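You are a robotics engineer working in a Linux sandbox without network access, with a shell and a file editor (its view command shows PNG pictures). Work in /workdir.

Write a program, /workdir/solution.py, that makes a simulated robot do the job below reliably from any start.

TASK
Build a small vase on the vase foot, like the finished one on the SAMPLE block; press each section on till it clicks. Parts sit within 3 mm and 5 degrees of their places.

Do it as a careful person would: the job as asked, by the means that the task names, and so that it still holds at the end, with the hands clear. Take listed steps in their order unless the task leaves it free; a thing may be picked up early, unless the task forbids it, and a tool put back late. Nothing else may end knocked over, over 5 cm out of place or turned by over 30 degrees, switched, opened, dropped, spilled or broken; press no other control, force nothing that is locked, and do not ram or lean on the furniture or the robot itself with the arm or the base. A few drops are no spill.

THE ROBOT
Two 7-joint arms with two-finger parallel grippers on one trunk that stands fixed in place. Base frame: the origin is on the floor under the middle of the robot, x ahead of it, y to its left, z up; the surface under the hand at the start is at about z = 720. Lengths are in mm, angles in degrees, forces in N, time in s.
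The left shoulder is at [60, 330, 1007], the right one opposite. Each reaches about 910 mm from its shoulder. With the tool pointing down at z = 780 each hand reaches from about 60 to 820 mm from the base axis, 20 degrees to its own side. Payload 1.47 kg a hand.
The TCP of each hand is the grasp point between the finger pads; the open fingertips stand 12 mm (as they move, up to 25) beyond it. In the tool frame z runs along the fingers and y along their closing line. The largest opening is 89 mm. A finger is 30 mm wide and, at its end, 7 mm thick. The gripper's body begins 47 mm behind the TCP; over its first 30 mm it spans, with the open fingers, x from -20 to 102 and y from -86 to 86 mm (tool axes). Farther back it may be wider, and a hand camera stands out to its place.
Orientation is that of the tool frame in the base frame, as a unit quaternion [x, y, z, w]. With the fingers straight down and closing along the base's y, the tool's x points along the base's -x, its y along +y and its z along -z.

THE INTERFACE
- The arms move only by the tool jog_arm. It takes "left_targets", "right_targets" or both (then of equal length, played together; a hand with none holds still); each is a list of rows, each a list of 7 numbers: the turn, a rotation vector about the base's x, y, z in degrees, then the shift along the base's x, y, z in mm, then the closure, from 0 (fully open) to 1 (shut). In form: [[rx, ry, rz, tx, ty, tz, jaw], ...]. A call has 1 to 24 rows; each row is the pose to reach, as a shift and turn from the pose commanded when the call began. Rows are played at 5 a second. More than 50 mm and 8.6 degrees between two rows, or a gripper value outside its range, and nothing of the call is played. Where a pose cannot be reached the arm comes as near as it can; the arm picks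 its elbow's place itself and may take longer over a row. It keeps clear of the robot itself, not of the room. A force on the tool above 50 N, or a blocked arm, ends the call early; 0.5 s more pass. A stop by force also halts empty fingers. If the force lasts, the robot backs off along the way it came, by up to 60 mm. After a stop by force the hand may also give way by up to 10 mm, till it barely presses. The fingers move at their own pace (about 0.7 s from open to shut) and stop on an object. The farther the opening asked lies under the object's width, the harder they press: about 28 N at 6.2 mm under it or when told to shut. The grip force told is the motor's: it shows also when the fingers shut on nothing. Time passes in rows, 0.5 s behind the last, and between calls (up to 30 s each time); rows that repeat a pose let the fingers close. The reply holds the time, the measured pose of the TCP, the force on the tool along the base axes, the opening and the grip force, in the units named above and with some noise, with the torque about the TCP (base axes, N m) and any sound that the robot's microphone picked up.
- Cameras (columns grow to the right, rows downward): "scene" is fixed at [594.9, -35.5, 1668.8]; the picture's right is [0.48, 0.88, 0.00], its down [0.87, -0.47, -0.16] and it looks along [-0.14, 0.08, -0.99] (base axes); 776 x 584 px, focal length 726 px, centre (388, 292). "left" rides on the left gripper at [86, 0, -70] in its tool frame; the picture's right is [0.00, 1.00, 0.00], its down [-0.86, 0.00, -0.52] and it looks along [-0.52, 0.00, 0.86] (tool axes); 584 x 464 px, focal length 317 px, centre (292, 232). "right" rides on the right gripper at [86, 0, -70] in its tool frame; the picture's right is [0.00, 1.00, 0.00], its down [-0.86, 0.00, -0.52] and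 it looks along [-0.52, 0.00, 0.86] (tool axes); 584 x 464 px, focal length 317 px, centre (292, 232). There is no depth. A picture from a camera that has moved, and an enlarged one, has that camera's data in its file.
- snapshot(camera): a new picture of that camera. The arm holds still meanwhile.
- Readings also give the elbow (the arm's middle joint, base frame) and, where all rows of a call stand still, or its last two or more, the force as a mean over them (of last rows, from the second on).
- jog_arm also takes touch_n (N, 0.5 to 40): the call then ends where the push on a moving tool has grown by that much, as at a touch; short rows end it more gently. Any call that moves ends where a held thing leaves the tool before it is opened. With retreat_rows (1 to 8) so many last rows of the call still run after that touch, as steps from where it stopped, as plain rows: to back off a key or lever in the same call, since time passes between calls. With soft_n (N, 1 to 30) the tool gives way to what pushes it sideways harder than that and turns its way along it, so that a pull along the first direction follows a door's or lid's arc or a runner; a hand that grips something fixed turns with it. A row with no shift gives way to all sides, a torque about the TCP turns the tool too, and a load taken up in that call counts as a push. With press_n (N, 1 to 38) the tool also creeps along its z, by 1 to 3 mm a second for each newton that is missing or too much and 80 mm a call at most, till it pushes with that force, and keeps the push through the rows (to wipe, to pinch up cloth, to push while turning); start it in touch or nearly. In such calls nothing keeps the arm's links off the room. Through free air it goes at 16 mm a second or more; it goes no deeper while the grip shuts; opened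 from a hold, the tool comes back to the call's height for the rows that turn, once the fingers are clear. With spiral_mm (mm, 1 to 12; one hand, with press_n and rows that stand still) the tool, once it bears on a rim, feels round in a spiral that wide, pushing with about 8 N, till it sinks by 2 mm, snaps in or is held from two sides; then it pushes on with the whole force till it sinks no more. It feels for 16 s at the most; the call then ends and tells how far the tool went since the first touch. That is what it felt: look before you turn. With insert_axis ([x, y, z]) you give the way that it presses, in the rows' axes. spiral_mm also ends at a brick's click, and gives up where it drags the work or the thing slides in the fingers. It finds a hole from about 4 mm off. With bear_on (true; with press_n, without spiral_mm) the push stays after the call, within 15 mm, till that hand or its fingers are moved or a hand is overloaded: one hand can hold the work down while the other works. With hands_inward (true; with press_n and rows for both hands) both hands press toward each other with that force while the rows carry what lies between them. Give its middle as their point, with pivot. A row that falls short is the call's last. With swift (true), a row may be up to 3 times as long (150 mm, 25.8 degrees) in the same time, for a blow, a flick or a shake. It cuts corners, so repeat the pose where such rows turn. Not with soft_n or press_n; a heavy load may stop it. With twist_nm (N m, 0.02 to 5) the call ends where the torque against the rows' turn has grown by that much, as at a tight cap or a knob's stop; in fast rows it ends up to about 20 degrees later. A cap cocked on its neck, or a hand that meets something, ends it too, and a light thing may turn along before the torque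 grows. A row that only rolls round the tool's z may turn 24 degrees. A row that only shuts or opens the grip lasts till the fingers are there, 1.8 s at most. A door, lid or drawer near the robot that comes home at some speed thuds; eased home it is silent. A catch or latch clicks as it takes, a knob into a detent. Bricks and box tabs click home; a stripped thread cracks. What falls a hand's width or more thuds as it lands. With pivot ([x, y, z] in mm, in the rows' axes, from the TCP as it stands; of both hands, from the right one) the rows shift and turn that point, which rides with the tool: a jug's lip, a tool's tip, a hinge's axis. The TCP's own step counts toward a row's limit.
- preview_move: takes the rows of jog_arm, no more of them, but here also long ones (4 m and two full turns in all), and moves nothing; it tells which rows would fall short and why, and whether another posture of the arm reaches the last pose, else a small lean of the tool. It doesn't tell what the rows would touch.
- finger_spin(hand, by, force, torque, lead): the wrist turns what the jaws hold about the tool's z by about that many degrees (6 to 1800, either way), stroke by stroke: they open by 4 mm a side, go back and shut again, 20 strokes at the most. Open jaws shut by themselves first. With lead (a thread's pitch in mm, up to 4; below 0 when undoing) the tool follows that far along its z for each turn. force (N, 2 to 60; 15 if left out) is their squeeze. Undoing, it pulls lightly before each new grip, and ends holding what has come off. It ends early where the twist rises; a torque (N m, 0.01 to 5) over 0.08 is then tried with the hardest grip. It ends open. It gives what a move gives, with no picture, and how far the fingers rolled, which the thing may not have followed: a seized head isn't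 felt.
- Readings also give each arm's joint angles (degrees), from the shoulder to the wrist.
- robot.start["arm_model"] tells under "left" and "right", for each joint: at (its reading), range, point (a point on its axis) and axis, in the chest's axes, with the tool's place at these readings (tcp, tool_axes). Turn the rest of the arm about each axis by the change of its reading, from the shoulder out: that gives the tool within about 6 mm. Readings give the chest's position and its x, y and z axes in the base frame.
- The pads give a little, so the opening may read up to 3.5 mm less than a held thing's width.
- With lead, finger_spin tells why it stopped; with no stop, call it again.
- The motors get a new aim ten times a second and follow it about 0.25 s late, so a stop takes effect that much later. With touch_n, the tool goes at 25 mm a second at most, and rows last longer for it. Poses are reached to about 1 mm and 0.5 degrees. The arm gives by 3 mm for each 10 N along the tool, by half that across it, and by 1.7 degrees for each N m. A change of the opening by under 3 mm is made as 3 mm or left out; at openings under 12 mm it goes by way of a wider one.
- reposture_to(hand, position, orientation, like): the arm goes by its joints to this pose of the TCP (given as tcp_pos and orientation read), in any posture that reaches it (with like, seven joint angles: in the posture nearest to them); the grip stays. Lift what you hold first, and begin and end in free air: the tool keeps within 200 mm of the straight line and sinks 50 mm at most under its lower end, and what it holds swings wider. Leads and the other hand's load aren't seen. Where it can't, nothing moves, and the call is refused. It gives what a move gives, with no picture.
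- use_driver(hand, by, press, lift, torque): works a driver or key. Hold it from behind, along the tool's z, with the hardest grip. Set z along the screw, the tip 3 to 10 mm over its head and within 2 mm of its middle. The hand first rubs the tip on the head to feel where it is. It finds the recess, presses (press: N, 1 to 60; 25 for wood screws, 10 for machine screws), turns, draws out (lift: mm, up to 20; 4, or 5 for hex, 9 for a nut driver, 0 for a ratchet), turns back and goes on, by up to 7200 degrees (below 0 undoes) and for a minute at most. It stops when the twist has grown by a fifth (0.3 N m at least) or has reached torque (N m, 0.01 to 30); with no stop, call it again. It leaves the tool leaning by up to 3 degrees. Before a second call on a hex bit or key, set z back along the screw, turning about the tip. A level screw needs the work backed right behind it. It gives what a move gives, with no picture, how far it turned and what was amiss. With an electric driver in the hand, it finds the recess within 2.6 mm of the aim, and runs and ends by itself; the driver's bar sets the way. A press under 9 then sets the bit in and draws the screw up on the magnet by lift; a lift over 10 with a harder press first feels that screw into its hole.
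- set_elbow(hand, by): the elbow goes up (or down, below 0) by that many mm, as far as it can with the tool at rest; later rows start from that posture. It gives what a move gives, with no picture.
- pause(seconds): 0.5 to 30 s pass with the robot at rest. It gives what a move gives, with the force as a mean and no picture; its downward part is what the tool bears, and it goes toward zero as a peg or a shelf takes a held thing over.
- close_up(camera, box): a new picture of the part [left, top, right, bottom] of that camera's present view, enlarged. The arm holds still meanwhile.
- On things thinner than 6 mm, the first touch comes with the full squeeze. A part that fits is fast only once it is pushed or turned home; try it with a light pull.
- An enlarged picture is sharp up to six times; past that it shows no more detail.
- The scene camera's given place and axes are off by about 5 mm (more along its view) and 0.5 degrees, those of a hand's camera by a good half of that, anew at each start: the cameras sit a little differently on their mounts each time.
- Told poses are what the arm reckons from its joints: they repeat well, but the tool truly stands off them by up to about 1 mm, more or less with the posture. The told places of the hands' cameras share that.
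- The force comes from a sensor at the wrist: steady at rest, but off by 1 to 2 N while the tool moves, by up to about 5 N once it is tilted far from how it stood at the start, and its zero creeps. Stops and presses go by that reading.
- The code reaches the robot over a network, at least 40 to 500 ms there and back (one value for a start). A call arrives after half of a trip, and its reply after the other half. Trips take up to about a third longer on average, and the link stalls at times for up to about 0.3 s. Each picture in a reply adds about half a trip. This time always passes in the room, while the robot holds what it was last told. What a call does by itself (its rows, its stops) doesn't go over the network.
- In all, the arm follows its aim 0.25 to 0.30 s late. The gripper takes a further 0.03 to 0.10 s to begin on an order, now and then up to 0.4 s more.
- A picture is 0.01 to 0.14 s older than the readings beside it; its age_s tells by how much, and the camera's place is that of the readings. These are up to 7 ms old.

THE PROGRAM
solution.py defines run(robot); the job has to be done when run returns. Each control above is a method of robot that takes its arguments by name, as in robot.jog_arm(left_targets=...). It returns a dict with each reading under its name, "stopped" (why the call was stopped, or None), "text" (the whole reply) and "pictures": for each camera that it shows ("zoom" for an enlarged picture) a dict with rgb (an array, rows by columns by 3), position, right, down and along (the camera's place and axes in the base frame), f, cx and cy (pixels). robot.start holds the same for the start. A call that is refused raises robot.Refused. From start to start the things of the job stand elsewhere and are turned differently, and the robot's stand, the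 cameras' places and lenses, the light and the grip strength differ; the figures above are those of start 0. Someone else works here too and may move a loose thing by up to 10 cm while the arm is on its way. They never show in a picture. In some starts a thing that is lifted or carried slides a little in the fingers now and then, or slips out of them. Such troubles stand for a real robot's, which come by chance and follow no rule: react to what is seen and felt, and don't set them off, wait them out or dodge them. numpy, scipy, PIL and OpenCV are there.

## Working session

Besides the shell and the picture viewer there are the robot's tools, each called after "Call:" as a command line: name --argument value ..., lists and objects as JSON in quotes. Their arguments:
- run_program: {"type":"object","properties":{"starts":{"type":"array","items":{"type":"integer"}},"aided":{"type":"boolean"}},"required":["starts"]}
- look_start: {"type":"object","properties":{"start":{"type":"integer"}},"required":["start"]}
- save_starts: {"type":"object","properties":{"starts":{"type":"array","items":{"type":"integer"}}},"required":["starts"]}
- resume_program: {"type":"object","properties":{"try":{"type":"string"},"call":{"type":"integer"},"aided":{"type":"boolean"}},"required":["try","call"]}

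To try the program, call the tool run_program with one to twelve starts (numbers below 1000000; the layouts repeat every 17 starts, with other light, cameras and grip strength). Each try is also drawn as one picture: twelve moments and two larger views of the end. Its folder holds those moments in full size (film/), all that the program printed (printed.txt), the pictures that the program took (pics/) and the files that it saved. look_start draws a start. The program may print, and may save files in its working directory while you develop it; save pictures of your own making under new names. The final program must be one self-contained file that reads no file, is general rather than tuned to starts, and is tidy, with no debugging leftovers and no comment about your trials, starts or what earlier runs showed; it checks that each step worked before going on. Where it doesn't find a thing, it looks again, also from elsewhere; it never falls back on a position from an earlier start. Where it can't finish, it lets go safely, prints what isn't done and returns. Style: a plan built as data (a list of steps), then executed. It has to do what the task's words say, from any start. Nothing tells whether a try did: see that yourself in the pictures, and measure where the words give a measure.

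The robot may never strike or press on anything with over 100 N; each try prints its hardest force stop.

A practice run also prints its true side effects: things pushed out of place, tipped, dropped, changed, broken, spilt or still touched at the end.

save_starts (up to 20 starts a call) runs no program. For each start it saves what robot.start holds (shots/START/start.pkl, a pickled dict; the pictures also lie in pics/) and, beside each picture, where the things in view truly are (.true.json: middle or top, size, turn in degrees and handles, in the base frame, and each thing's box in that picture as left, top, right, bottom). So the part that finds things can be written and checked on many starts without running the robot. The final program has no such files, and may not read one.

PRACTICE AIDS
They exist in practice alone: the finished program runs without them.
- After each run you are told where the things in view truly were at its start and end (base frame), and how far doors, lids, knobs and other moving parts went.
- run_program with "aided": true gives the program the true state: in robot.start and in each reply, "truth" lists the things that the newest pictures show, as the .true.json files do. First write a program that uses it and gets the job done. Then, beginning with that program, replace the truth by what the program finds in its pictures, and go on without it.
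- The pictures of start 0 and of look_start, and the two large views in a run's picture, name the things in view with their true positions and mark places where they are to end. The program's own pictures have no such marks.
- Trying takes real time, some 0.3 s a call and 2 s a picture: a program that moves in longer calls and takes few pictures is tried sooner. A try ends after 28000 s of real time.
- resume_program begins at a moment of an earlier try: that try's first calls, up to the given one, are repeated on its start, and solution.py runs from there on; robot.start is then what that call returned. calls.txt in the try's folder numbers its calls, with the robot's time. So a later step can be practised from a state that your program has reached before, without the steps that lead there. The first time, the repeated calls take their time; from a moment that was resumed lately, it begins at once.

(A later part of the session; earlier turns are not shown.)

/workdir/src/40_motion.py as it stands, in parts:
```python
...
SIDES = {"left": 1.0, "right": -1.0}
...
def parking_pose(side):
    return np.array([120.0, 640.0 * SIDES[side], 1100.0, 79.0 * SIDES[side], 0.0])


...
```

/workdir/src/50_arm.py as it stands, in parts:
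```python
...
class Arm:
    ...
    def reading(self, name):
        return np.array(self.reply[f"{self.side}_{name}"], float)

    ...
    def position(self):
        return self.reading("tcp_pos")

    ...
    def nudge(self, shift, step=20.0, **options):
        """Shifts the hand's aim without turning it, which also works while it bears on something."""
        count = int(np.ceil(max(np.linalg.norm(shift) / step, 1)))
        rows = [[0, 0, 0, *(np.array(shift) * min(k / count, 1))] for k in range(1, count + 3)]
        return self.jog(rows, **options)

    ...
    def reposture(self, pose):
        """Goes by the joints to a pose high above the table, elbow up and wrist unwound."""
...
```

View /workdir/v/a.png

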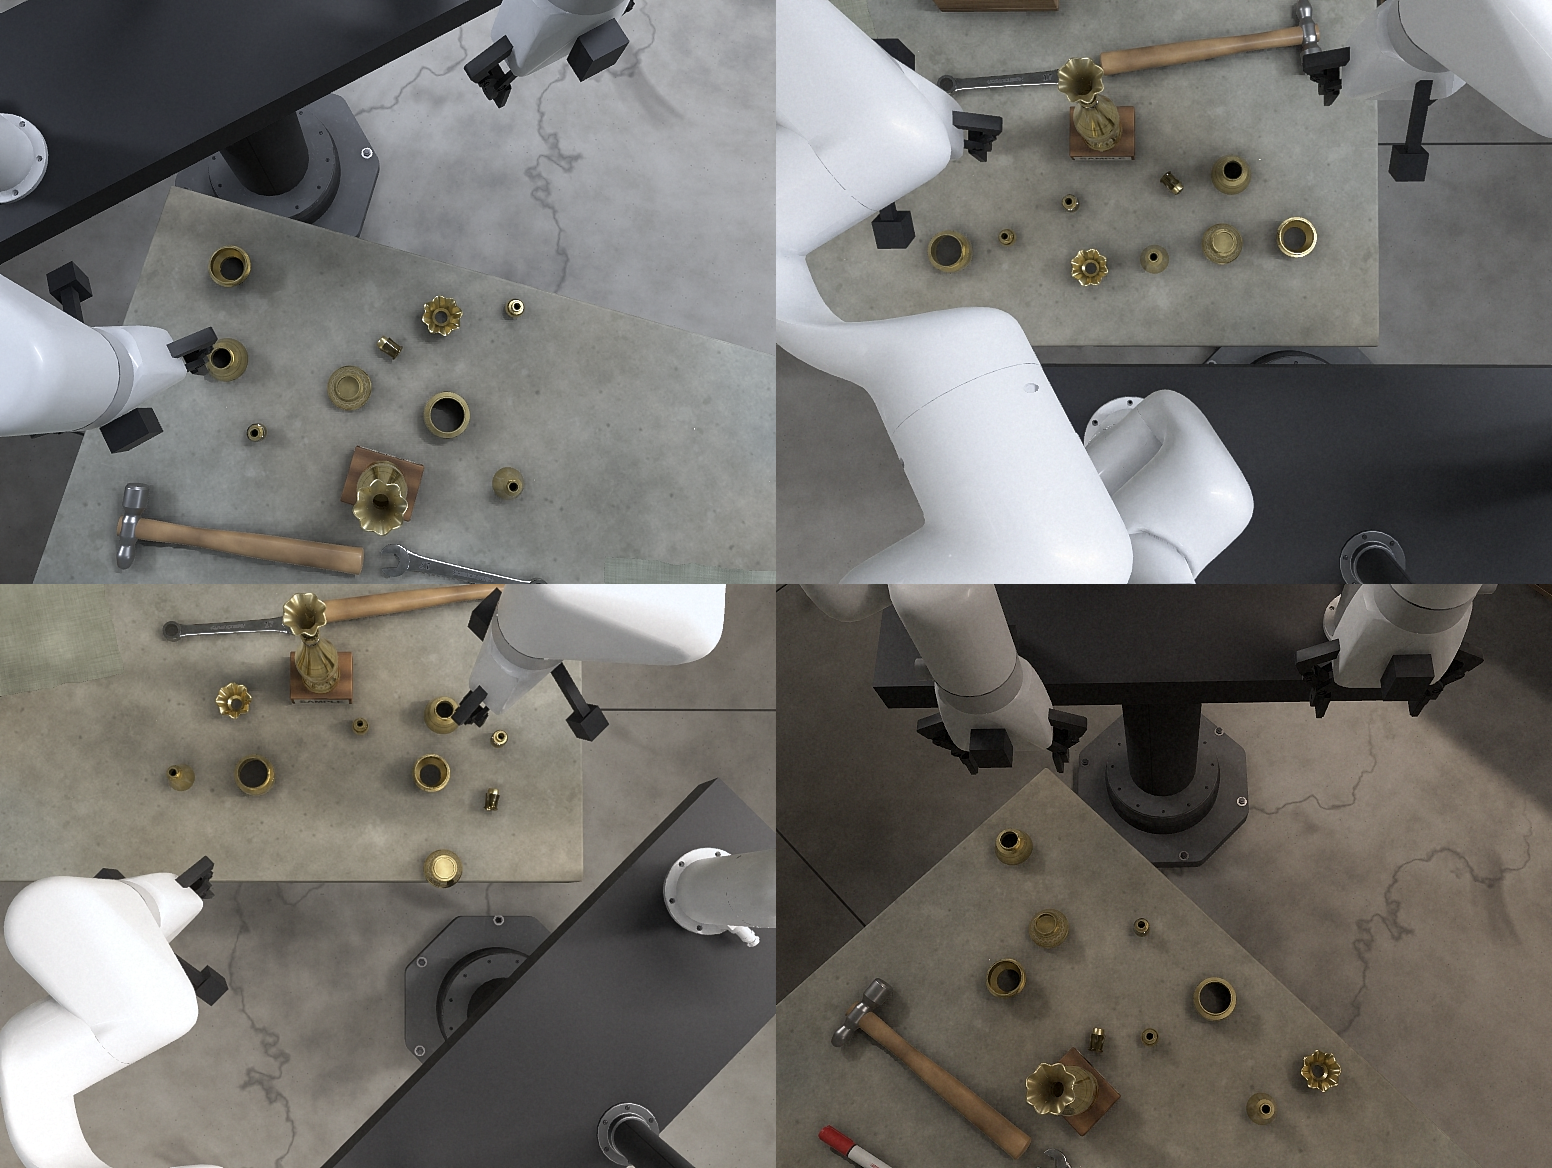

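```bash
cd /workdir && cat > dev/e7.py <<'EOF'
import pickle
def proj(pic,P):
    d=np.asarray(P,float)-pic['position']; z=d@pic['along']
    return np.stack([pic['cx']+pic['f']*(d@pic['right'])/z,pic['cy']+pic['f']*(d@pic['down'])/z],-1)
def run(robot):
    arms={s:Arm(robot,s) for s in SIDES}
    for a in arms.values():
        a.nudge([0,0,1100-a.position[2]],40); a.reposture(parking_pose(a.side))
        print(a.side,a.reading('joint angles'))
    r=robot.snapshot(camera='scene'); sc=r['pictures']['scene']
    T={t['name']:t for t in r['truth']}
    names=['vase foot','lower belly cup','belly ring','shoulder ring','neck cone','neck collar','neck bead','throat tube','fluted mouth','small sample vase']
    out={}
    for n in names:
        if n not in T: print('missing',n); continue
        u,v=proj(sc,T[n]['centre']); w,h=(66,50) if 'sample' not in n else (110,83)
        u=int(np.clip(u,w,776-w)); v=int(np.clip(v,h,584-h))
        out[n]=robot.close_up(camera='scene',box=[u-w,v-h,u+w,v+h])['pictures']['zoom']
    pickle.dump((sc,out,T),open('e7.pkl','wb'))
EOF
cat src/10_head.py src/20_shapes.py src/40_motion.py src/50_arm.py dev/e7.py > solution.py
```

```text
(no output)
```

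Call:
run_program --starts '[17,18,19,20,21,22,23,24,25,26,27,28]' --aided true

```text
start 17: the program ran to its end; ended at 11 s after 14 calls; force stops 0; side effects: none; picture: runs/008_start17/film.png
truly, at the start (base frame, mm): vase foot middle [553.0, -65.0, 737.0], turned -129.0 degrees; lower belly cup middle [339.0, -127.0, 736.0], turned 4.0 degrees; belly ring middle [644.0, 28.0, 736.0], turned -171.0 degrees; shoulder ring middle [443.0, -190.0, 736.0], turned -16.0 degrees; neck cone middle [759.0, 55.0, 740.0], turned 25.0 degrees; neck collar middle [546.0, -197.0, 733.0], turned -120.0 degrees; neck bead middle [567.0, 176.0, 733.0], turned -70.0 degrees; throat tube middle [532.0, 6.0, 730.0], turned 103.0 degrees; fluted mouth middle [531.0, 85.0, 734.0], turned 49.0 degrees; small sample vase middle [679.0, -85.0, 857.0], turned -135.0 degrees; sample block middle [679.0, -85.0, 734.0], turned -135.0 degrees; hammer middle [658.0, -276.0, 736.0], turned -127.0 degrees
truly, at the end (base frame, mm): vase foot middle [553.0, -65.0, 737.0], turned -129.0 degrees; lower belly cup middle [339.0, -127.0, 736.0], turned 4.0 degrees; belly ring middle [644.0, 28.0, 736.0], turned -171.0 degrees; shoulder ring middle [443.0, -190.0, 736.0], turned -16.0 degrees; neck cone middle [759.0, 55.0, 740.0], turned 25.0 degrees; neck collar middle [546.0, -197.0, 733.0], turned -120.0 degrees; neck bead middle [567.0, 176.0, 733.0], turned -70.0 degrees; throat tube middle [532.0, 6.0, 730.0], turned 103.0 degrees; fluted mouth middle [531.0, 85.0, 734.0], turned 49.0 degrees
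left [-76.3 -31.   -2.  123.7  -1.   87.3   1.1]
right [-76.3 -31.3  -2.  123.9  -0.9  87.2   1.1]
missing small sample vase

start 18: the program ran to its end; ended at 14 s after 14 calls; force stops 0; side effects: none; picture: runs/008_start18/film.png
truly, at the start (base frame, mm): vase foot middle [412.0, 36.0, 737.0], turned -112.0 degrees; lower belly cup middle [290.0, 116.0, 736.0], turned -180.0 degrees; belly ring middle [366.0, 360.0, 736.0], turned 153.0 degrees; shoulder ring middle [297.0, 193.0, 736.0], turned -99.0 degrees; neck cone middle [252.0, 425.0, 740.0], turned -164.0 degrees; neck collar middle [449.0, 238.0, 733.0], turned -135.0 degrees; neck bead middle [366.0, 490.0, 733.0], turned -58.0 degrees; throat tube middle [243.0, 44.0, 730.0], turned -143.0 degrees; fluted mouth middle [439.0, 563.0, 734.0], turned -18.0 degrees; small sample vase middle [490.0, 320.0, 857.0], turned -90.0 degrees; hammer middle [610.0, 170.0, 736.0], turned -82.0 degrees; sample block middle [490.0, 320.0, 734.0], turned -90.0 degrees
truly, at the end (base frame, mm): vase foot middle [412.0, 36.0, 737.0], turned -112.0 degrees; lower belly cup middle [290.0, 116.0, 736.0], turned -180.0 degrees; belly ring middle [366.0, 360.0, 736.0], turned 153.0 degrees; shoulder ring middle [297.0, 193.0, 736.0], turned -99.0 degrees; neck cone middle [252.0, 425.0, 740.0], turned -164.0 degrees; neck collar middle [449.0, 238.0, 733.0], turned -135.0 degrees; neck bead middle [366.0, 490.0, 733.0], turned -58.0 degrees; throat tube middle [243.0, 44.0, 730.0], turned -143.0 degrees; fluted mouth middle [439.0, 563.0, 734.0], turned -18.0 degrees
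left [-76.7 -31.2  -1.7 123.8  -0.8  87.2   1.1]
right [-75.1 -31.1  -2.8 123.7  -1.5  87.4   1.6]
missing small sample vase

start 19: the program ran to its end; ended at 14 s after 14 calls; force stops 0; side effects: none; picture: runs/008_start19/film.png
truly, at the start (base frame, mm): vase foot middle [485.0, -61.0, 737.0], turned 30.0 degrees; lower belly cup middle [583.0, -160.0, 736.0], turned 98.0 degrees; belly ring middle [613.0, 96.0, 736.0], turned -83.0 degrees; shoulder ring middle [440.0, -169.0, 736.0], turned 152.0 degrees; neck cone middle [667.0, -53.0, 740.0], turned -171.0 degrees; neck collar middle [570.0, -280.0, 733.0], turned -34.0 degrees; neck bead middle [732.0, 97.0, 733.0], turned -103.0 degrees; throat tube middle [577.0, -24.0, 730.0], turned 88.0 degrees; fluted mouth middle [699.0, 44.0, 734.0], turned -132.0 degrees
truly, at the end (base frame, mm): vase foot middle [485.0, -61.0, 737.0], turned 30.0 degrees; lower belly cup middle [583.0, -160.0, 736.0], turned 98.0 degrees; belly ring middle [613.0, 96.0, 736.0], turned -83.0 degrees; shoulder ring middle [440.0, -169.0, 736.0], turned 152.0 degrees; neck cone middle [667.0, -53.0, 740.0], turned -171.0 degrees; neck collar middle [570.0, -280.0, 733.0], turned -34.0 degrees; neck bead middle [732.0, 97.0, 733.0], turned -103.0 degrees; throat tube middle [577.0, -24.0, 730.0], turned 88.0 degrees; fluted mouth middle [699.0, 44.0, 734.0], turned -132.0 degrees
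left [-76.4 -31.   -1.8 123.7  -1.   87.4   0.9]
right [-76.4 -30.8  -1.9 123.4  -0.9  87.6   1.1]
missing small sample vase

start 20: the program ran to its end; ended at 16 s after 14 calls; force stops 0; side effects: none; picture: runs/008_start20/film.png
truly, at the start (base frame, mm): vase foot middle [335.0, 202.0, 737.0], turned 174.0 degrees; lower belly cup middle [343.0, 101.0, 736.0], turned -47.0 degrees; belly ring middle [324.0, 584.0, 736.0], turned 140.0 degrees; shoulder ring middle [434.0, 189.0, 736.0], turned 170.0 degrees; neck cone middle [314.0, 297.0, 740.0], turned -105.0 degrees; neck collar middle [393.0, 416.0, 733.0], turned -98.0 degrees; neck bead middle [344.0, 505.0, 733.0], turned -21.0 degrees; throat tube middle [420.0, 272.0, 730.0], turned 46.0 degrees; fluted mouth middle [301.0, 387.0, 734.0], turned -40.0 degrees; small sample vase middle [490.0, 370.0, 857.0], turned -90.0 degrees; sample block middle [490.0, 370.0, 734.0], turned -90.0 degrees; spanner middle [570.0, 500.0, 725.0], turned -85.0 degrees; ring punch middle [714.0, 460.0, 790.0], turned -90.0 degrees; hammer middle [610.0, 220.0, 736.0], turned -82.0 degrees; dot punch middle [714.0, 580.0, 789.0], turned -90.0 degrees; punch block middle [710.0, 520.0, 746.0], turned -90.0 degrees
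truly, at the end (base frame, mm): vase foot middle [335.0, 202.0, 737.0], turned 174.0 degrees; lower belly cup middle [343.0, 101.0, 736.0], turned -47.0 degrees; belly ring middle [324.0, 584.0, 736.0], turned 140.0 degrees; shoulder ring middle [434.0, 189.0, 736.0], turned 170.0 degrees; neck cone middle [314.0, 297.0, 740.0], turned -105.0 degrees; neck collar middle [393.0, 416.0, 733.0], turned -98.0 degrees; neck bead middle [344.0, 505.0, 733.0], turned -21.0 degrees; throat tube middle [420.0, 272.0, 730.0], turned 46.0 degrees; fluted mouth middle [301.0, 387.0, 734.0], turned -40.0 degrees
left [-76.3 -31.   -2.  123.6  -1.   87.4   1.1]
right [-76.3 -31.2  -2.1 123.8  -0.9  87.3   1.1]
missing small sample vase

start 21: the program ran to its end; ended at 14 s after 14 calls; force stops 0; side effects: none; picture: runs/008_start21/film.png
truly, at the start (base frame, mm): vase foot middle [757.0, -33.0, 737.0], turned 9.0 degrees; lower belly cup middle [492.0, -58.0, 736.0], turned -94.0 degrees; belly ring middle [678.0, 86.0, 736.0], turned -113.0 degrees; shoulder ring middle [482.0, -200.0, 736.0], turned 47.0 degrees; neck cone middle [561.0, 9.0, 740.0], turned 38.0 degrees; neck collar middle [467.0, -333.0, 733.0], turned -33.0 degrees; neck bead middle [638.0, -74.0, 733.0], turned -166.0 degrees; throat tube middle [542.0, -144.0, 730.0], turned 96.0 degrees; fluted mouth middle [586.0, -193.0, 734.0], turned -58.0 degrees; small sample vase middle [714.0, -191.0, 857.0], turned -135.0 degrees
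truly, at the end (base frame, mm): vase foot middle [757.0, -33.0, 737.0], turned 9.0 degrees; lower belly cup middle [492.0, -58.0, 736.0], turned -94.0 degrees; belly ring middle [678.0, 86.0, 736.0], turned -113.0 degrees; shoulder ring middle [482.0, -200.0, 736.0], turned 47.0 degrees; neck cone middle [561.0, 9.0, 740.0], turned 38.0 degrees; neck collar middle [467.0, -333.0, 733.0], turned -33.0 degrees; neck bead middle [638.0, -74.0, 733.0], turned -166.0 degrees; throat tube middle [542.0, -144.0, 730.0], turned 96.0 degrees; fluted mouth middle [586.0, -193.0, 734.0], turned -58.0 degrees
left [-76.3 -31.2  -2.  123.8  -1.   87.2   1. ]
right [-76.2 -31.1  -2.  123.7  -0.9  87.4   1. ]
missing small sample vase

start 22: the program ran to its end; ended at 11 s after 14 calls; force stops 0; side effects: none; picture: runs/008_start22/film.png
truly, at the start (base frame, mm): vase foot middle [524.0, -66.0, 737.0], turned -9.0 degrees; lower belly cup middle [429.0, -19.0, 736.0], turned 154.0 degrees; belly ring middle [591.0, 114.0, 736.0], turned -34.0 degrees; shoulder ring middle [452.0, -182.0, 736.0], turned 52.0 degrees; neck cone middle [716.0, 323.0, 740.0], turned 52.0 degrees; neck collar middle [598.0, 29.0, 733.0], turned 58.0 degrees; neck bead middle [484.0, 189.0, 733.0], turned -151.0 degrees; throat tube middle [404.0, -93.0, 730.0], turned -158.0 degrees; fluted mouth middle [501.0, 67.0, 734.0], turned 109.0 degrees; small sample vase middle [679.0, -14.0, 857.0], turned -135.0 degrees; sample block middle [679.0, -14.0, 734.0], turned -135.0 degrees; hammer middle [658.0, -205.0, 736.0], turned -127.0 degrees
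truly, at the end (base frame, mm): vase foot middle [524.0, -66.0, 737.0], turned -9.0 degrees; lower belly cup middle [429.0, -19.0, 736.0], turned 154.0 degrees; belly ring middle [591.0, 114.0, 736.0], turned -34.0 degrees; shoulder ring middle [452.0, -182.0, 736.0], turned 52.0 degrees; neck cone middle [716.0, 323.0, 740.0], turned 52.0 degrees; neck collar middle [598.0, 29.0, 733.0], turned 58.0 degrees; neck bead middle [484.0, 189.0, 733.0], turned -151.0 degrees; throat tube middle [404.0, -93.0, 730.0], turned -158.0 degrees; fluted mouth middle [501.0, 67.0, 734.0], turned 109.0 degrees
left [-76.7 -30.9  -1.6 123.5  -0.9  87.5   0.9]
right [-76.1 -31.2  -2.2 123.7  -0.9  87.3   1. ]
missing small sample vase

start 23: the program ran to its end; ended at 13 s after 14 calls; force stops 0; side effects: none; picture: runs/008_start23/film.png
truly, at the start (base frame, mm): vase foot middle [353.0, -83.0, 737.0], turned 153.0 degrees; lower belly cup middle [465.0, -168.0, 736.0], turned 175.0 degrees; belly ring middle [645.0, 16.0, 736.0], turned -139.0 degrees; shoulder ring middle [515.0, -247.0, 736.0], turned -31.0 degrees; neck cone middle [724.0, 96.0, 740.0], turned 9.0 degrees; neck collar middle [430.0, -279.0, 733.0], turned -180.0 degrees; neck bead middle [589.0, -146.0, 733.0], turned -64.0 degrees; throat tube middle [374.0, -207.0, 730.0], turned -157.0 degrees; fluted mouth middle [742.0, -39.0, 734.0], turned 73.0 degrees; small sample vase middle [679.0, -155.0, 857.0], turned -135.0 degrees; sample block middle [679.0, -155.0, 734.0], turned -135.0 degrees; hammer middle [658.0, -346.0, 736.0], turned -127.0 degrees; marker pen middle [757.0, -431.0, 729.0], turned -120.0 degrees; spanner middle [827.0, -120.0, 725.0], turned -130.0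 degrees; ring punch middle [901.0, -250.0, 790.0], turned -135.0 degrees
truly, at the end (base frame, mm): vase foot middle [353.0, -83.0, 737.0], turned 153.0 degrees; lower belly cup middle [465.0, -168.0, 736.0], turned 175.0 degrees; belly ring middle [645.0, 16.0, 736.0], turned -139.0 degrees; shoulder ring middle [515.0, -247.0, 736.0], turned -31.0 degrees; neck cone middle [724.0, 96.0, 740.0], turned 9.0 degrees; neck collar middle [430.0, -279.0, 733.0], turned -180.0 degrees; neck bead middle [589.0, -146.0, 733.0], turned -64.0 degrees; throat tube middle [374.0, -207.0, 730.0], turned -157.0 degrees; fluted mouth middle [742.0, -39.0, 734.0], turned 73.0 degrees
left [-76.  -30.8  -2.3 123.4  -1.1  87.6   1.3]
right [-76.5 -31.1  -1.7 123.8  -1.   87.2   1.1]
missing small sample vase

start 24: the program ran to its end; ended at 14 s after 14 calls; force stops 0; side effects: none; picture: runs/008_start24/film.png
truly, at the start (base frame, mm): vase foot middle [568.0, -88.0, 737.0], turned -39.0 degrees; lower belly cup middle [483.0, -32.0, 736.0], turned -119.0 degrees; belly ring middle [638.0, -16.0, 736.0], turned 128.0 degrees; shoulder ring middle [596.0, -209.0, 736.0], turned -46.0 degrees; neck cone middle [663.0, 112.0, 740.0], turned -8.0 degrees; neck collar middle [551.0, 77.0, 733.0], turned -117.0 degrees; neck bead middle [750.0, 92.0, 733.0], turned -29.0 degrees; throat tube middle [642.0, -105.0, 730.0], turned 131.0 degrees; fluted mouth middle [757.0, 258.0, 734.0], turned 177.0 degrees; small sample vase middle [785.0, -49.0, 857.0], turned -135.0 degrees; hammer middle [764.0, -240.0, 736.0], turned -127.0 degrees; sample block middle [785.0, -49.0, 734.0], turned -135.0 degrees
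truly, at the end (base frame, mm): vase foot middle [568.0, -88.0, 737.0], turned -39.0 degrees; lower belly cup middle [483.0, -32.0, 736.0], turned -119.0 degrees; belly ring middle [638.0, -16.0, 736.0], turned 128.0 degrees; shoulder ring middle [596.0, -209.0, 736.0], turned -46.0 degrees; neck cone middle [663.0, 112.0, 740.0], turned -8.0 degrees; neck collar middle [551.0, 77.0, 733.0], turned -117.0 degrees; neck bead middle [750.0, 92.0, 733.0], turned -29.0 degrees; throat tube middle [642.0, -105.0, 730.0], turned 131.0 degrees; fluted mouth middle [757.0, 258.0, 734.0], turned 177.0 degrees
left [-76.6 -30.9  -1.7 123.5  -0.9  87.6   0.9]
right [-76.2 -31.   -2.1 123.6  -0.9  87.3   0.9]
missing small sample vase

start 25: the program ran to its end; ended at 13 s after 14 calls; force stops 0; side effects: none; picture: runs/008_start25/film.png
truly, at the start (base frame, mm): vase foot middle [550.0, 45.0, 737.0], turned -157.0 degrees; lower belly cup middle [396.0, -5.0, 736.0], turned 92.0 degrees; belly ring middle [642.0, 156.0, 736.0], turned -24.0 degrees; shoulder ring middle [393.0, -171.0, 736.0], turned 90.0 degrees; neck cone middle [469.0, 86.0, 740.0], turned -91.0 degrees; neck collar middle [550.0, -153.0, 733.0], turned -135.0 degrees; neck bead middle [589.0, -40.0, 733.0], turned -29.0 degrees; throat tube middle [411.0, -82.0, 730.0], turned 105.0 degrees; fluted mouth middle [521.0, 167.0, 734.0], turned -123.0 degrees; small sample vase middle [714.0, -49.0, 857.0], turned -135.0 degrees; hammer middle [693.0, -240.0, 736.0], turned -127.0 degrees; sample block middle [714.0, -49.0, 734.0], turned -135.0 degrees
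truly, at the end (base frame, mm): vase foot middle [550.0, 45.0, 737.0], turned -157.0 degrees; lower belly cup middle [396.0, -5.0, 736.0], turned 92.0 degrees; belly ring middle [642.0, 156.0, 736.0], turned -24.0 degrees; shoulder ring middle [393.0, -171.0, 736.0], turned 90.0 degrees; neck cone middle [469.0, 86.0, 740.0], turned -91.0 degrees; neck collar middle [550.0, -153.0, 733.0], turned -135.0 degrees; neck bead middle [589.0, -40.0, 733.0], turned -29.0 degrees; throat tube middle [411.0, -82.0, 730.0], turned 105.0 degrees; fluted mouth middle [521.0, 167.0, 734.0], turned -123.0 degrees
left [-76.4 -30.8  -2.  123.5  -0.9  87.6   0.8]
right [-76.4 -30.8  -2.  123.5  -0.9  87.6   1.2]
missing small sample vase

start 26: the program ran to its end; ended at 15 s after 14 calls; force stops 0; side effects: none; picture: runs/008_start26/film.png
truly, at the start (base frame, mm): vase foot middle [560.0, -169.0, 737.0], turned 64.0 degrees; lower belly cup middle [635.0, -223.0, 736.0], turned -128.0 degrees; belly ring middle [667.0, 65.0, 736.0], turned 99.0 degrees; shoulder ring middle [433.0, -227.0, 736.0], turned -126.0 degrees; neck cone middle [811.0, 123.0, 740.0], turned -115.0 degrees; neck collar middle [562.0, -35.0, 733.0], turned -37.0 degrees; neck bead middle [716.0, -25.0, 733.0], turned -144.0 degrees; throat tube middle [719.0, -97.0, 730.0], turned -10.0 degrees; fluted mouth middle [765.0, 201.0, 734.0], turned 27.0 degrees; small sample vase middle [785.0, -120.0, 857.0], turned -135.0 degrees; hammer middle [764.0, -311.0, 736.0], turned -127.0 degrees
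truly, at the end (base frame, mm): vase foot middle [560.0, -169.0, 737.0], turned 64.0 degrees; lower belly cup middle [635.0, -223.0, 736.0], turned -128.0 degrees; belly ring middle [667.0, 65.0, 736.0], turned 99.0 degrees; shoulder ring middle [433.0, -227.0, 736.0], turned -126.0 degrees; neck cone middle [811.0, 123.0, 740.0], turned -115.0 degrees; neck collar middle [562.0, -35.0, 733.0], turned -37.0 degrees; neck bead middle [716.0, -25.0, 733.0], turned -144.0 degrees; throat tube middle [719.0, -97.0, 730.0], turned -10.0 degrees; fluted mouth middle [765.0, 201.0, 734.0], turned 27.0 degrees
left [-76.4 -30.9  -2.  123.5  -0.8  87.5   0.7]
right [-76.3 -31.   -1.9 123.5  -1.1  87.5   1.1]
missing small sample vase

start 27: the program ran to its end; ended at 12 s after 14 calls; force stops 0; side effects: none; picture: runs/008_start27/film.png
truly, at the start (base frame, mm): vase foot middle [528.0, -54.0, 737.0], turned -5.0 degrees; lower belly cup middle [344.0, -84.0, 736.0], turned -12.0 degrees; belly ring middle [782.0, 123.0, 736.0], turned -133.0 degrees; shoulder ring middle [651.0, 13.0, 736.0], turned -109.0 degrees; neck cone middle [697.0, 157.0, 740.0], turned -43.0 degrees; neck collar middle [463.0, -240.0, 733.0], turned -81.0 degrees; neck bead middle [495.0, 35.0, 733.0], turned -89.0 degrees; throat tube middle [459.0, -106.0, 730.0], turned 91.0 degrees; fluted mouth middle [580.0, 163.0, 734.0], turned -9.0 degrees; small sample vase middle [714.0, -49.0, 857.0], turned -135.0 degrees
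truly, at the end (base frame, mm): vase foot middle [528.0, -54.0, 737.0], turned -5.0 degrees; lower belly cup middle [344.0, -84.0, 736.0], turned -12.0 degrees; belly ring middle [782.0, 123.0, 736.0], turned -133.0 degrees; shoulder ring middle [651.0, 13.0, 736.0], turned -109.0 degrees; neck cone middle [697.0, 157.0, 740.0], turned -43.0 degrees; neck collar middle [463.0, -240.0, 733.0], turned -81.0 degrees; neck bead middle [495.0, 35.0, 733.0], turned -89.0 degrees; throat tube middle [459.0, -106.0, 730.0], turned 91.0 degrees; fluted mouth middle [580.0, 163.0, 734.0], turned -9.0 degrees
left [-76.2 -30.9  -2.  123.6  -1.   87.5   1. ]
right [-76.5 -31.1  -1.8 123.7  -0.9  87.3   1. ]
missing small sample vase

start 28: the program ran to its end; ended at 13 s after 14 calls; force stops 0; side effects: none; picture: runs/008_start28/film.png
truly, at the start (base frame, mm): vase foot middle [463.0, -189.0, 737.0], turned -151.0 degrees; lower belly cup middle [407.0, -91.0, 736.0], turned -12.0 degrees; belly ring middle [634.0, -68.0, 736.0], turned 39.0 degrees; shoulder ring middle [599.0, -165.0, 736.0], turned -171.0 degrees; neck cone middle [712.0, 34.0, 740.0], turned -32.0 degrees; neck collar middle [487.0, -71.0, 733.0], turned -78.0 degrees; neck bead middle [527.0, -31.0, 733.0], turned 95.0 degrees; throat tube middle [503.0, -299.0, 730.0], turned -98.0 degrees; fluted mouth middle [630.0, 108.0, 734.0], turned 123.0 degrees; small sample vase middle [714.0, -120.0, 857.0], turned -135.0 degrees; hammer middle [693.0, -311.0, 736.0], turned -127.0 degrees; sample block middle [714.0, -120.0, 734.0], turned -135.0 degrees
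truly, at the end (base frame, mm): vase foot middle [463.0, -189.0, 737.0], turned -151.0 degrees; lower belly cup middle [407.0, -91.0, 736.0], turned -12.0 degrees; belly ring middle [634.0, -68.0, 736.0], turned 39.0 degrees; shoulder ring middle [599.0, -165.0, 736.0], turned -171.0 degrees; neck cone middle [712.0, 34.0, 740.0], turned -32.0 degrees; neck collar middle [487.0, -71.0, 733.0], turned -78.0 degrees; neck bead middle [527.0, -31.0, 733.0], turned 95.0 degrees; throat tube middle [503.0, -299.0, 730.0], turned -98.0 degrees; fluted mouth middle [630.0, 108.0, 734.0], turned 123.0 degrees
left [-76.4 -30.9  -2.  123.6  -0.8  87.5   1. ]
right [-76.3 -31.2  -2.1 123.8  -0.9  87.3   0.9]
missing small sample vase
```

Call:
run_program --starts '[29,30,31,32,33]' --aided true

```text
start 29: the program ran to its end; ended at 15 s after 14 calls; force stops 0; side effects: none; picture: runs/009_start29/film.png
truly, at the start (base frame, mm): vase foot middle [377.0, 345.0, 737.0], turned -4.0 degrees; lower belly cup middle [282.0, 124.0, 736.0], turned 158.0 degrees; belly ring middle [391.0, 449.0, 736.0], turned -22.0 degrees; shoulder ring middle [414.0, 134.0, 736.0], turned -160.0 degrees; neck cone middle [291.0, 345.0, 740.0], turned -26.0 degrees; neck collar middle [362.0, 220.0, 733.0], turned -48.0 degrees; neck bead middle [362.0, 599.0, 733.0], turned -8.0 degrees; throat tube middle [427.0, 238.0, 730.0], turned -82.0 degrees; fluted mouth middle [295.0, 465.0, 734.0], turned -21.0 degrees; small sample vase middle [540.0, 370.0, 857.0], turned -90.0 degrees; hammer middle [660.0, 220.0, 736.0], turned -82.0 degrees; sample block middle [540.0, 370.0, 734.0], turned -90.0 degrees; spanner middle [620.0, 500.0, 725.0], turned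 -85.0 degrees
truly, at the end (base frame, mm): vase foot middle [377.0, 345.0, 737.0], turned -4.0 degrees; lower belly cup middle [282.0, 124.0, 736.0], turned 158.0 degrees; belly ring middle [391.0, 449.0, 736.0], turned -22.0 degrees; shoulder ring middle [414.0, 134.0, 736.0], turned -160.0 degrees; neck cone middle [291.0, 345.0, 740.0], turned -26.0 degrees; neck collar middle [362.0, 220.0, 733.0], turned -48.0 degrees; neck bead middle [362.0, 599.0, 733.0], turned -8.0 degrees; throat tube middle [427.0, 238.0, 730.0], turned -82.0 degrees; fluted mouth middle [295.0, 465.0, 734.0], turned -21.0 degrees
left [-76.4 -31.   -2.1 123.6  -0.8  87.4   0.8]
right [-76.2 -30.9  -2.  123.6  -1.1  87.4   1.1]
missing small sample vase

start 30: the program ran to its end; ended at 13 s after 14 calls; force stops 0; side effects: none; picture: runs/009_start30/film.png
truly, at the start (base frame, mm): vase foot middle [591.0, -148.0, 737.0], turned 120.0 degrees; lower belly cup middle [511.0, -209.0, 736.0], turned -37.0 degrees; belly ring middle [722.0, 108.0, 736.0], turned -9.0 degrees; shoulder ring middle [327.0, -197.0, 736.0], turned -108.0 degrees; neck cone middle [520.0, 61.0, 740.0], turned 169.0 degrees; neck collar middle [452.0, -12.0, 733.0], turned 2.0 degrees; neck bead middle [523.0, -60.0, 733.0], turned -55.0 degrees; throat tube middle [411.0, -91.0, 730.0], turned 134.0 degrees; fluted mouth middle [596.0, 159.0, 734.0], turned -151.0 degrees; hammer middle [658.0, -276.0, 736.0], turned -127.0 degrees; small sample vase middle [679.0, -85.0, 857.0], turned -135.0 degrees; sample block middle [679.0, -85.0, 734.0], turned -135.0 degrees; marker pen middle [757.0, -360.0, 729.0], turned -120.0 degrees
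truly, at the end (base frame, mm): vase foot middle [591.0, -148.0, 737.0], turned 120.0 degrees; lower belly cup middle [511.0, -209.0, 736.0], turned -37.0 degrees; belly ring middle [722.0, 108.0, 736.0], turned -9.0 degrees; shoulder ring middle [327.0, -197.0, 736.0], turned -108.0 degrees; neck cone middle [520.0, 61.0, 740.0], turned 169.0 degrees; neck collar middle [452.0, -12.0, 733.0], turned 2.0 degrees; neck bead middle [523.0, -60.0, 733.0], turned -55.0 degrees; throat tube middle [411.0, -91.0, 730.0], turned 134.0 degrees; fluted mouth middle [596.0, 159.0, 734.0], turned -151.0 degrees
left [-76.2 -31.1  -2.1 123.7  -0.9  87.4   1. ]
right [-76.4 -30.9  -1.8 123.5  -1.   87.5   1.2]
missing small sample vase

start 31: the program ran to its end; ended at 15 s after 14 calls; force stops 0; side effects: none; picture: runs/009_start31/film.png
truly, at the start (base frame, mm): vase foot middle [608.0, 76.0, 737.0], turned 40.0 degrees; lower belly cup middle [483.0, 63.0, 736.0], turned -162.0 degrees; belly ring middle [736.0, 88.0, 736.0], turned -179.0 degrees; shoulder ring middle [550.0, -80.0, 736.0], turned 127.0 degrees; neck cone middle [563.0, 16.0, 740.0], turned 50.0 degrees; neck collar middle [420.0, -33.0, 733.0], turned 114.0 degrees; neck bead middle [617.0, 246.0, 733.0], turned 82.0 degrees; throat tube middle [414.0, -156.0, 730.0], turned -148.0 degrees; fluted mouth middle [671.0, 173.0, 734.0], turned 82.0 degrees; small sample vase middle [714.0, -49.0, 857.0], turned -135.0 degrees; sample block middle [714.0, -49.0, 734.0], turned -135.0 degrees; hammer middle [693.0, -240.0, 736.0], turned -127.0 degrees
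truly, at the end (base frame, mm): vase foot middle [608.0, 76.0, 737.0], turned 40.0 degrees; lower belly cup middle [483.0, 63.0, 736.0], turned -162.0 degrees; belly ring middle [736.0, 88.0, 736.0], turned -179.0 degrees; shoulder ring middle [550.0, -80.0, 736.0], turned 127.0 degrees; neck cone middle [563.0, 16.0, 740.0], turned 50.0 degrees; neck collar middle [420.0, -33.0, 733.0], turned 114.0 degrees; neck bead middle [617.0, 246.0, 733.0], turned 82.0 degrees; throat tube middle [414.0, -156.0, 730.0], turned -148.0 degrees; fluted mouth middle [671.0, 173.0, 734.0], turned 82.0 degrees
left [-76.3 -31.2  -1.9 123.7  -1.1  87.3   1.2]
right [-76.3 -31.   -2.1 123.7  -0.8  87.4   1.1]
missing small sample vase

start 32: the program ran to its end; ended at 11 s after 14 calls; force stops 0; side effects: none; picture: runs/009_start32/film.png
truly, at the start (base frame, mm): vase foot middle [585.0, -121.0, 737.0], turned -72.0 degrees; lower belly cup middle [384.0, -123.0, 736.0], turned 110.0 degrees; belly ring middle [820.0, 42.0, 736.0], turned -89.0 degrees; shoulder ring middle [544.0, -275.0, 736.0], turned -20.0 degrees; neck cone middle [650.0, 18.0, 740.0], turned -127.0 degrees; neck collar middle [481.0, -154.0, 733.0], turned -139.0 degrees; neck bead middle [687.0, 167.0, 733.0], turned -72.0 degrees; throat tube middle [564.0, -45.0, 730.0], turned 94.0 degrees; fluted mouth middle [540.0, 59.0, 734.0], turned -54.0 degrees; small sample vase middle [750.0, -85.0, 857.0], turned -135.0 degrees; hammer middle [728.0, -276.0, 736.0], turned -127.0 degrees
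truly, at the end (base frame, mm): vase foot middle [585.0, -121.0, 737.0], turned -72.0 degrees; lower belly cup middle [384.0, -123.0, 736.0], turned 110.0 degrees; belly ring middle [820.0, 42.0, 736.0], turned -89.0 degrees; shoulder ring middle [544.0, -275.0, 736.0], turned -20.0 degrees; neck cone middle [650.0, 18.0, 740.0], turned -127.0 degrees; neck collar middle [481.0, -154.0, 733.0], turned -139.0 degrees; neck bead middle [687.0, 167.0, 733.0], turned -72.0 degrees; throat tube middle [564.0, -45.0, 730.0], turned 94.0 degrees; fluted mouth middle [540.0, 59.0, 734.0], turned -54.0 degrees
left [-76.3 -30.9  -2.1 123.5  -0.8  87.5   0.8]
right [-76.2 -31.   -2.1 123.7  -1.   87.3   0.9]
missing small sample vase

start 33: the program ran to its end; ended at 18 s after 14 calls; force stops 0; side effects: none; picture: runs/009_start33/film.png
truly, at the start (base frame, mm): vase foot middle [688.0, -162.0, 737.0], turned 80.0 degrees; lower belly cup middle [598.0, -8.0, 736.0], turned 16.0 degrees; belly ring middle [629.0, 140.0, 736.0], turned -88.0 degrees; shoulder ring middle [564.0, -98.0, 736.0], turned 65.0 degrees; neck cone middle [515.0, -20.0, 740.0], turned -85.0 degrees; neck collar middle [451.0, -134.0, 733.0], turned -166.0 degrees; neck bead middle [476.0, 91.0, 733.0], turned 156.0 degrees; throat tube middle [541.0, 65.0, 730.0], turned -107.0 degrees; fluted mouth middle [398.0, -30.0, 734.0], turned 36.0 degrees; small sample vase middle [690.0, 20.0, 857.0], turned -90.0 degrees; sample block middle [690.0, 20.0, 734.0], turned -90.0 degrees; spanner middle [770.0, 150.0, 725.0], turned -85.0 degrees
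truly, at the end (base frame, mm): vase foot middle [688.0, -162.0, 737.0], turned 80.0 degrees; lower belly cup middle [598.0, -8.0, 736.0], turned 16.0 degrees; belly ring middle [629.0, 140.0, 736.0], turned -88.0 degrees; shoulder ring middle [564.0, -98.0, 736.0], turned 65.0 degrees; neck cone middle [515.0, -20.0, 740.0], turned -85.0 degrees; neck collar middle [451.0, -134.0, 733.0], turned -166.0 degrees; neck bead middle [476.0, 91.0, 733.0], turned 156.0 degrees; throat tube middle [541.0, 65.0, 730.0], turned -107.0 degrees; fluted mouth middle [398.0, -30.0, 734.0], turned 36.0 degrees
left [-76.4 -31.1  -2.  123.7  -0.9  87.4   1.1]
right [-76.4 -31.1  -2.  123.8  -0.8  87.3   1. ]
missing small sample vase
```

```bash
cd /workdir && mkdir -p data && python3 - <<'EOF'
import pickle,glob,json
from PIL import Image
import numpy as np
D={}
for f in glob.glob('runs/00[89]_start*/e7.pkl'):
    s=int(f.split('start')[1].split('/')[0]); sc,out,T=pickle.load(open(f,'rb'))
    for t in json.load(open(f'shots/{s%17}/pics/000_scene.true.json'))['things']:
        T.setdefault(t['name'],t)
    D[s]=(sc,out,T)
pickle.dump(D,open('data/survey.pkl','wb'))
S=Image.new('RGB',(388*5,292*4))
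for k,s in enumerate(sorted(D)): S.paste(Image.fromarray(D[s][0]['rgb']).resize((388,292),Image.LANCZOS),((k%5)*388,(k//5)*292))
S.save('v/a.png')
S=Image.new('RGB',(200*9,200*6))
for j,s in enumerate((17,20,23,26,29,32)):
    for k,(n,p) in enumerate(D[s][1].items()):
        w=200 if k in(0,1,2,3,4,8) else 120
        S.paste(Image.fromarray(p['rgb']).crop((388-w,292-w,388+w,292+w)).resize((200,200),Image.LANCZOS),(k*200,j*200))
S.save('v/b.png')
EOF
```

```text
(no output)
```

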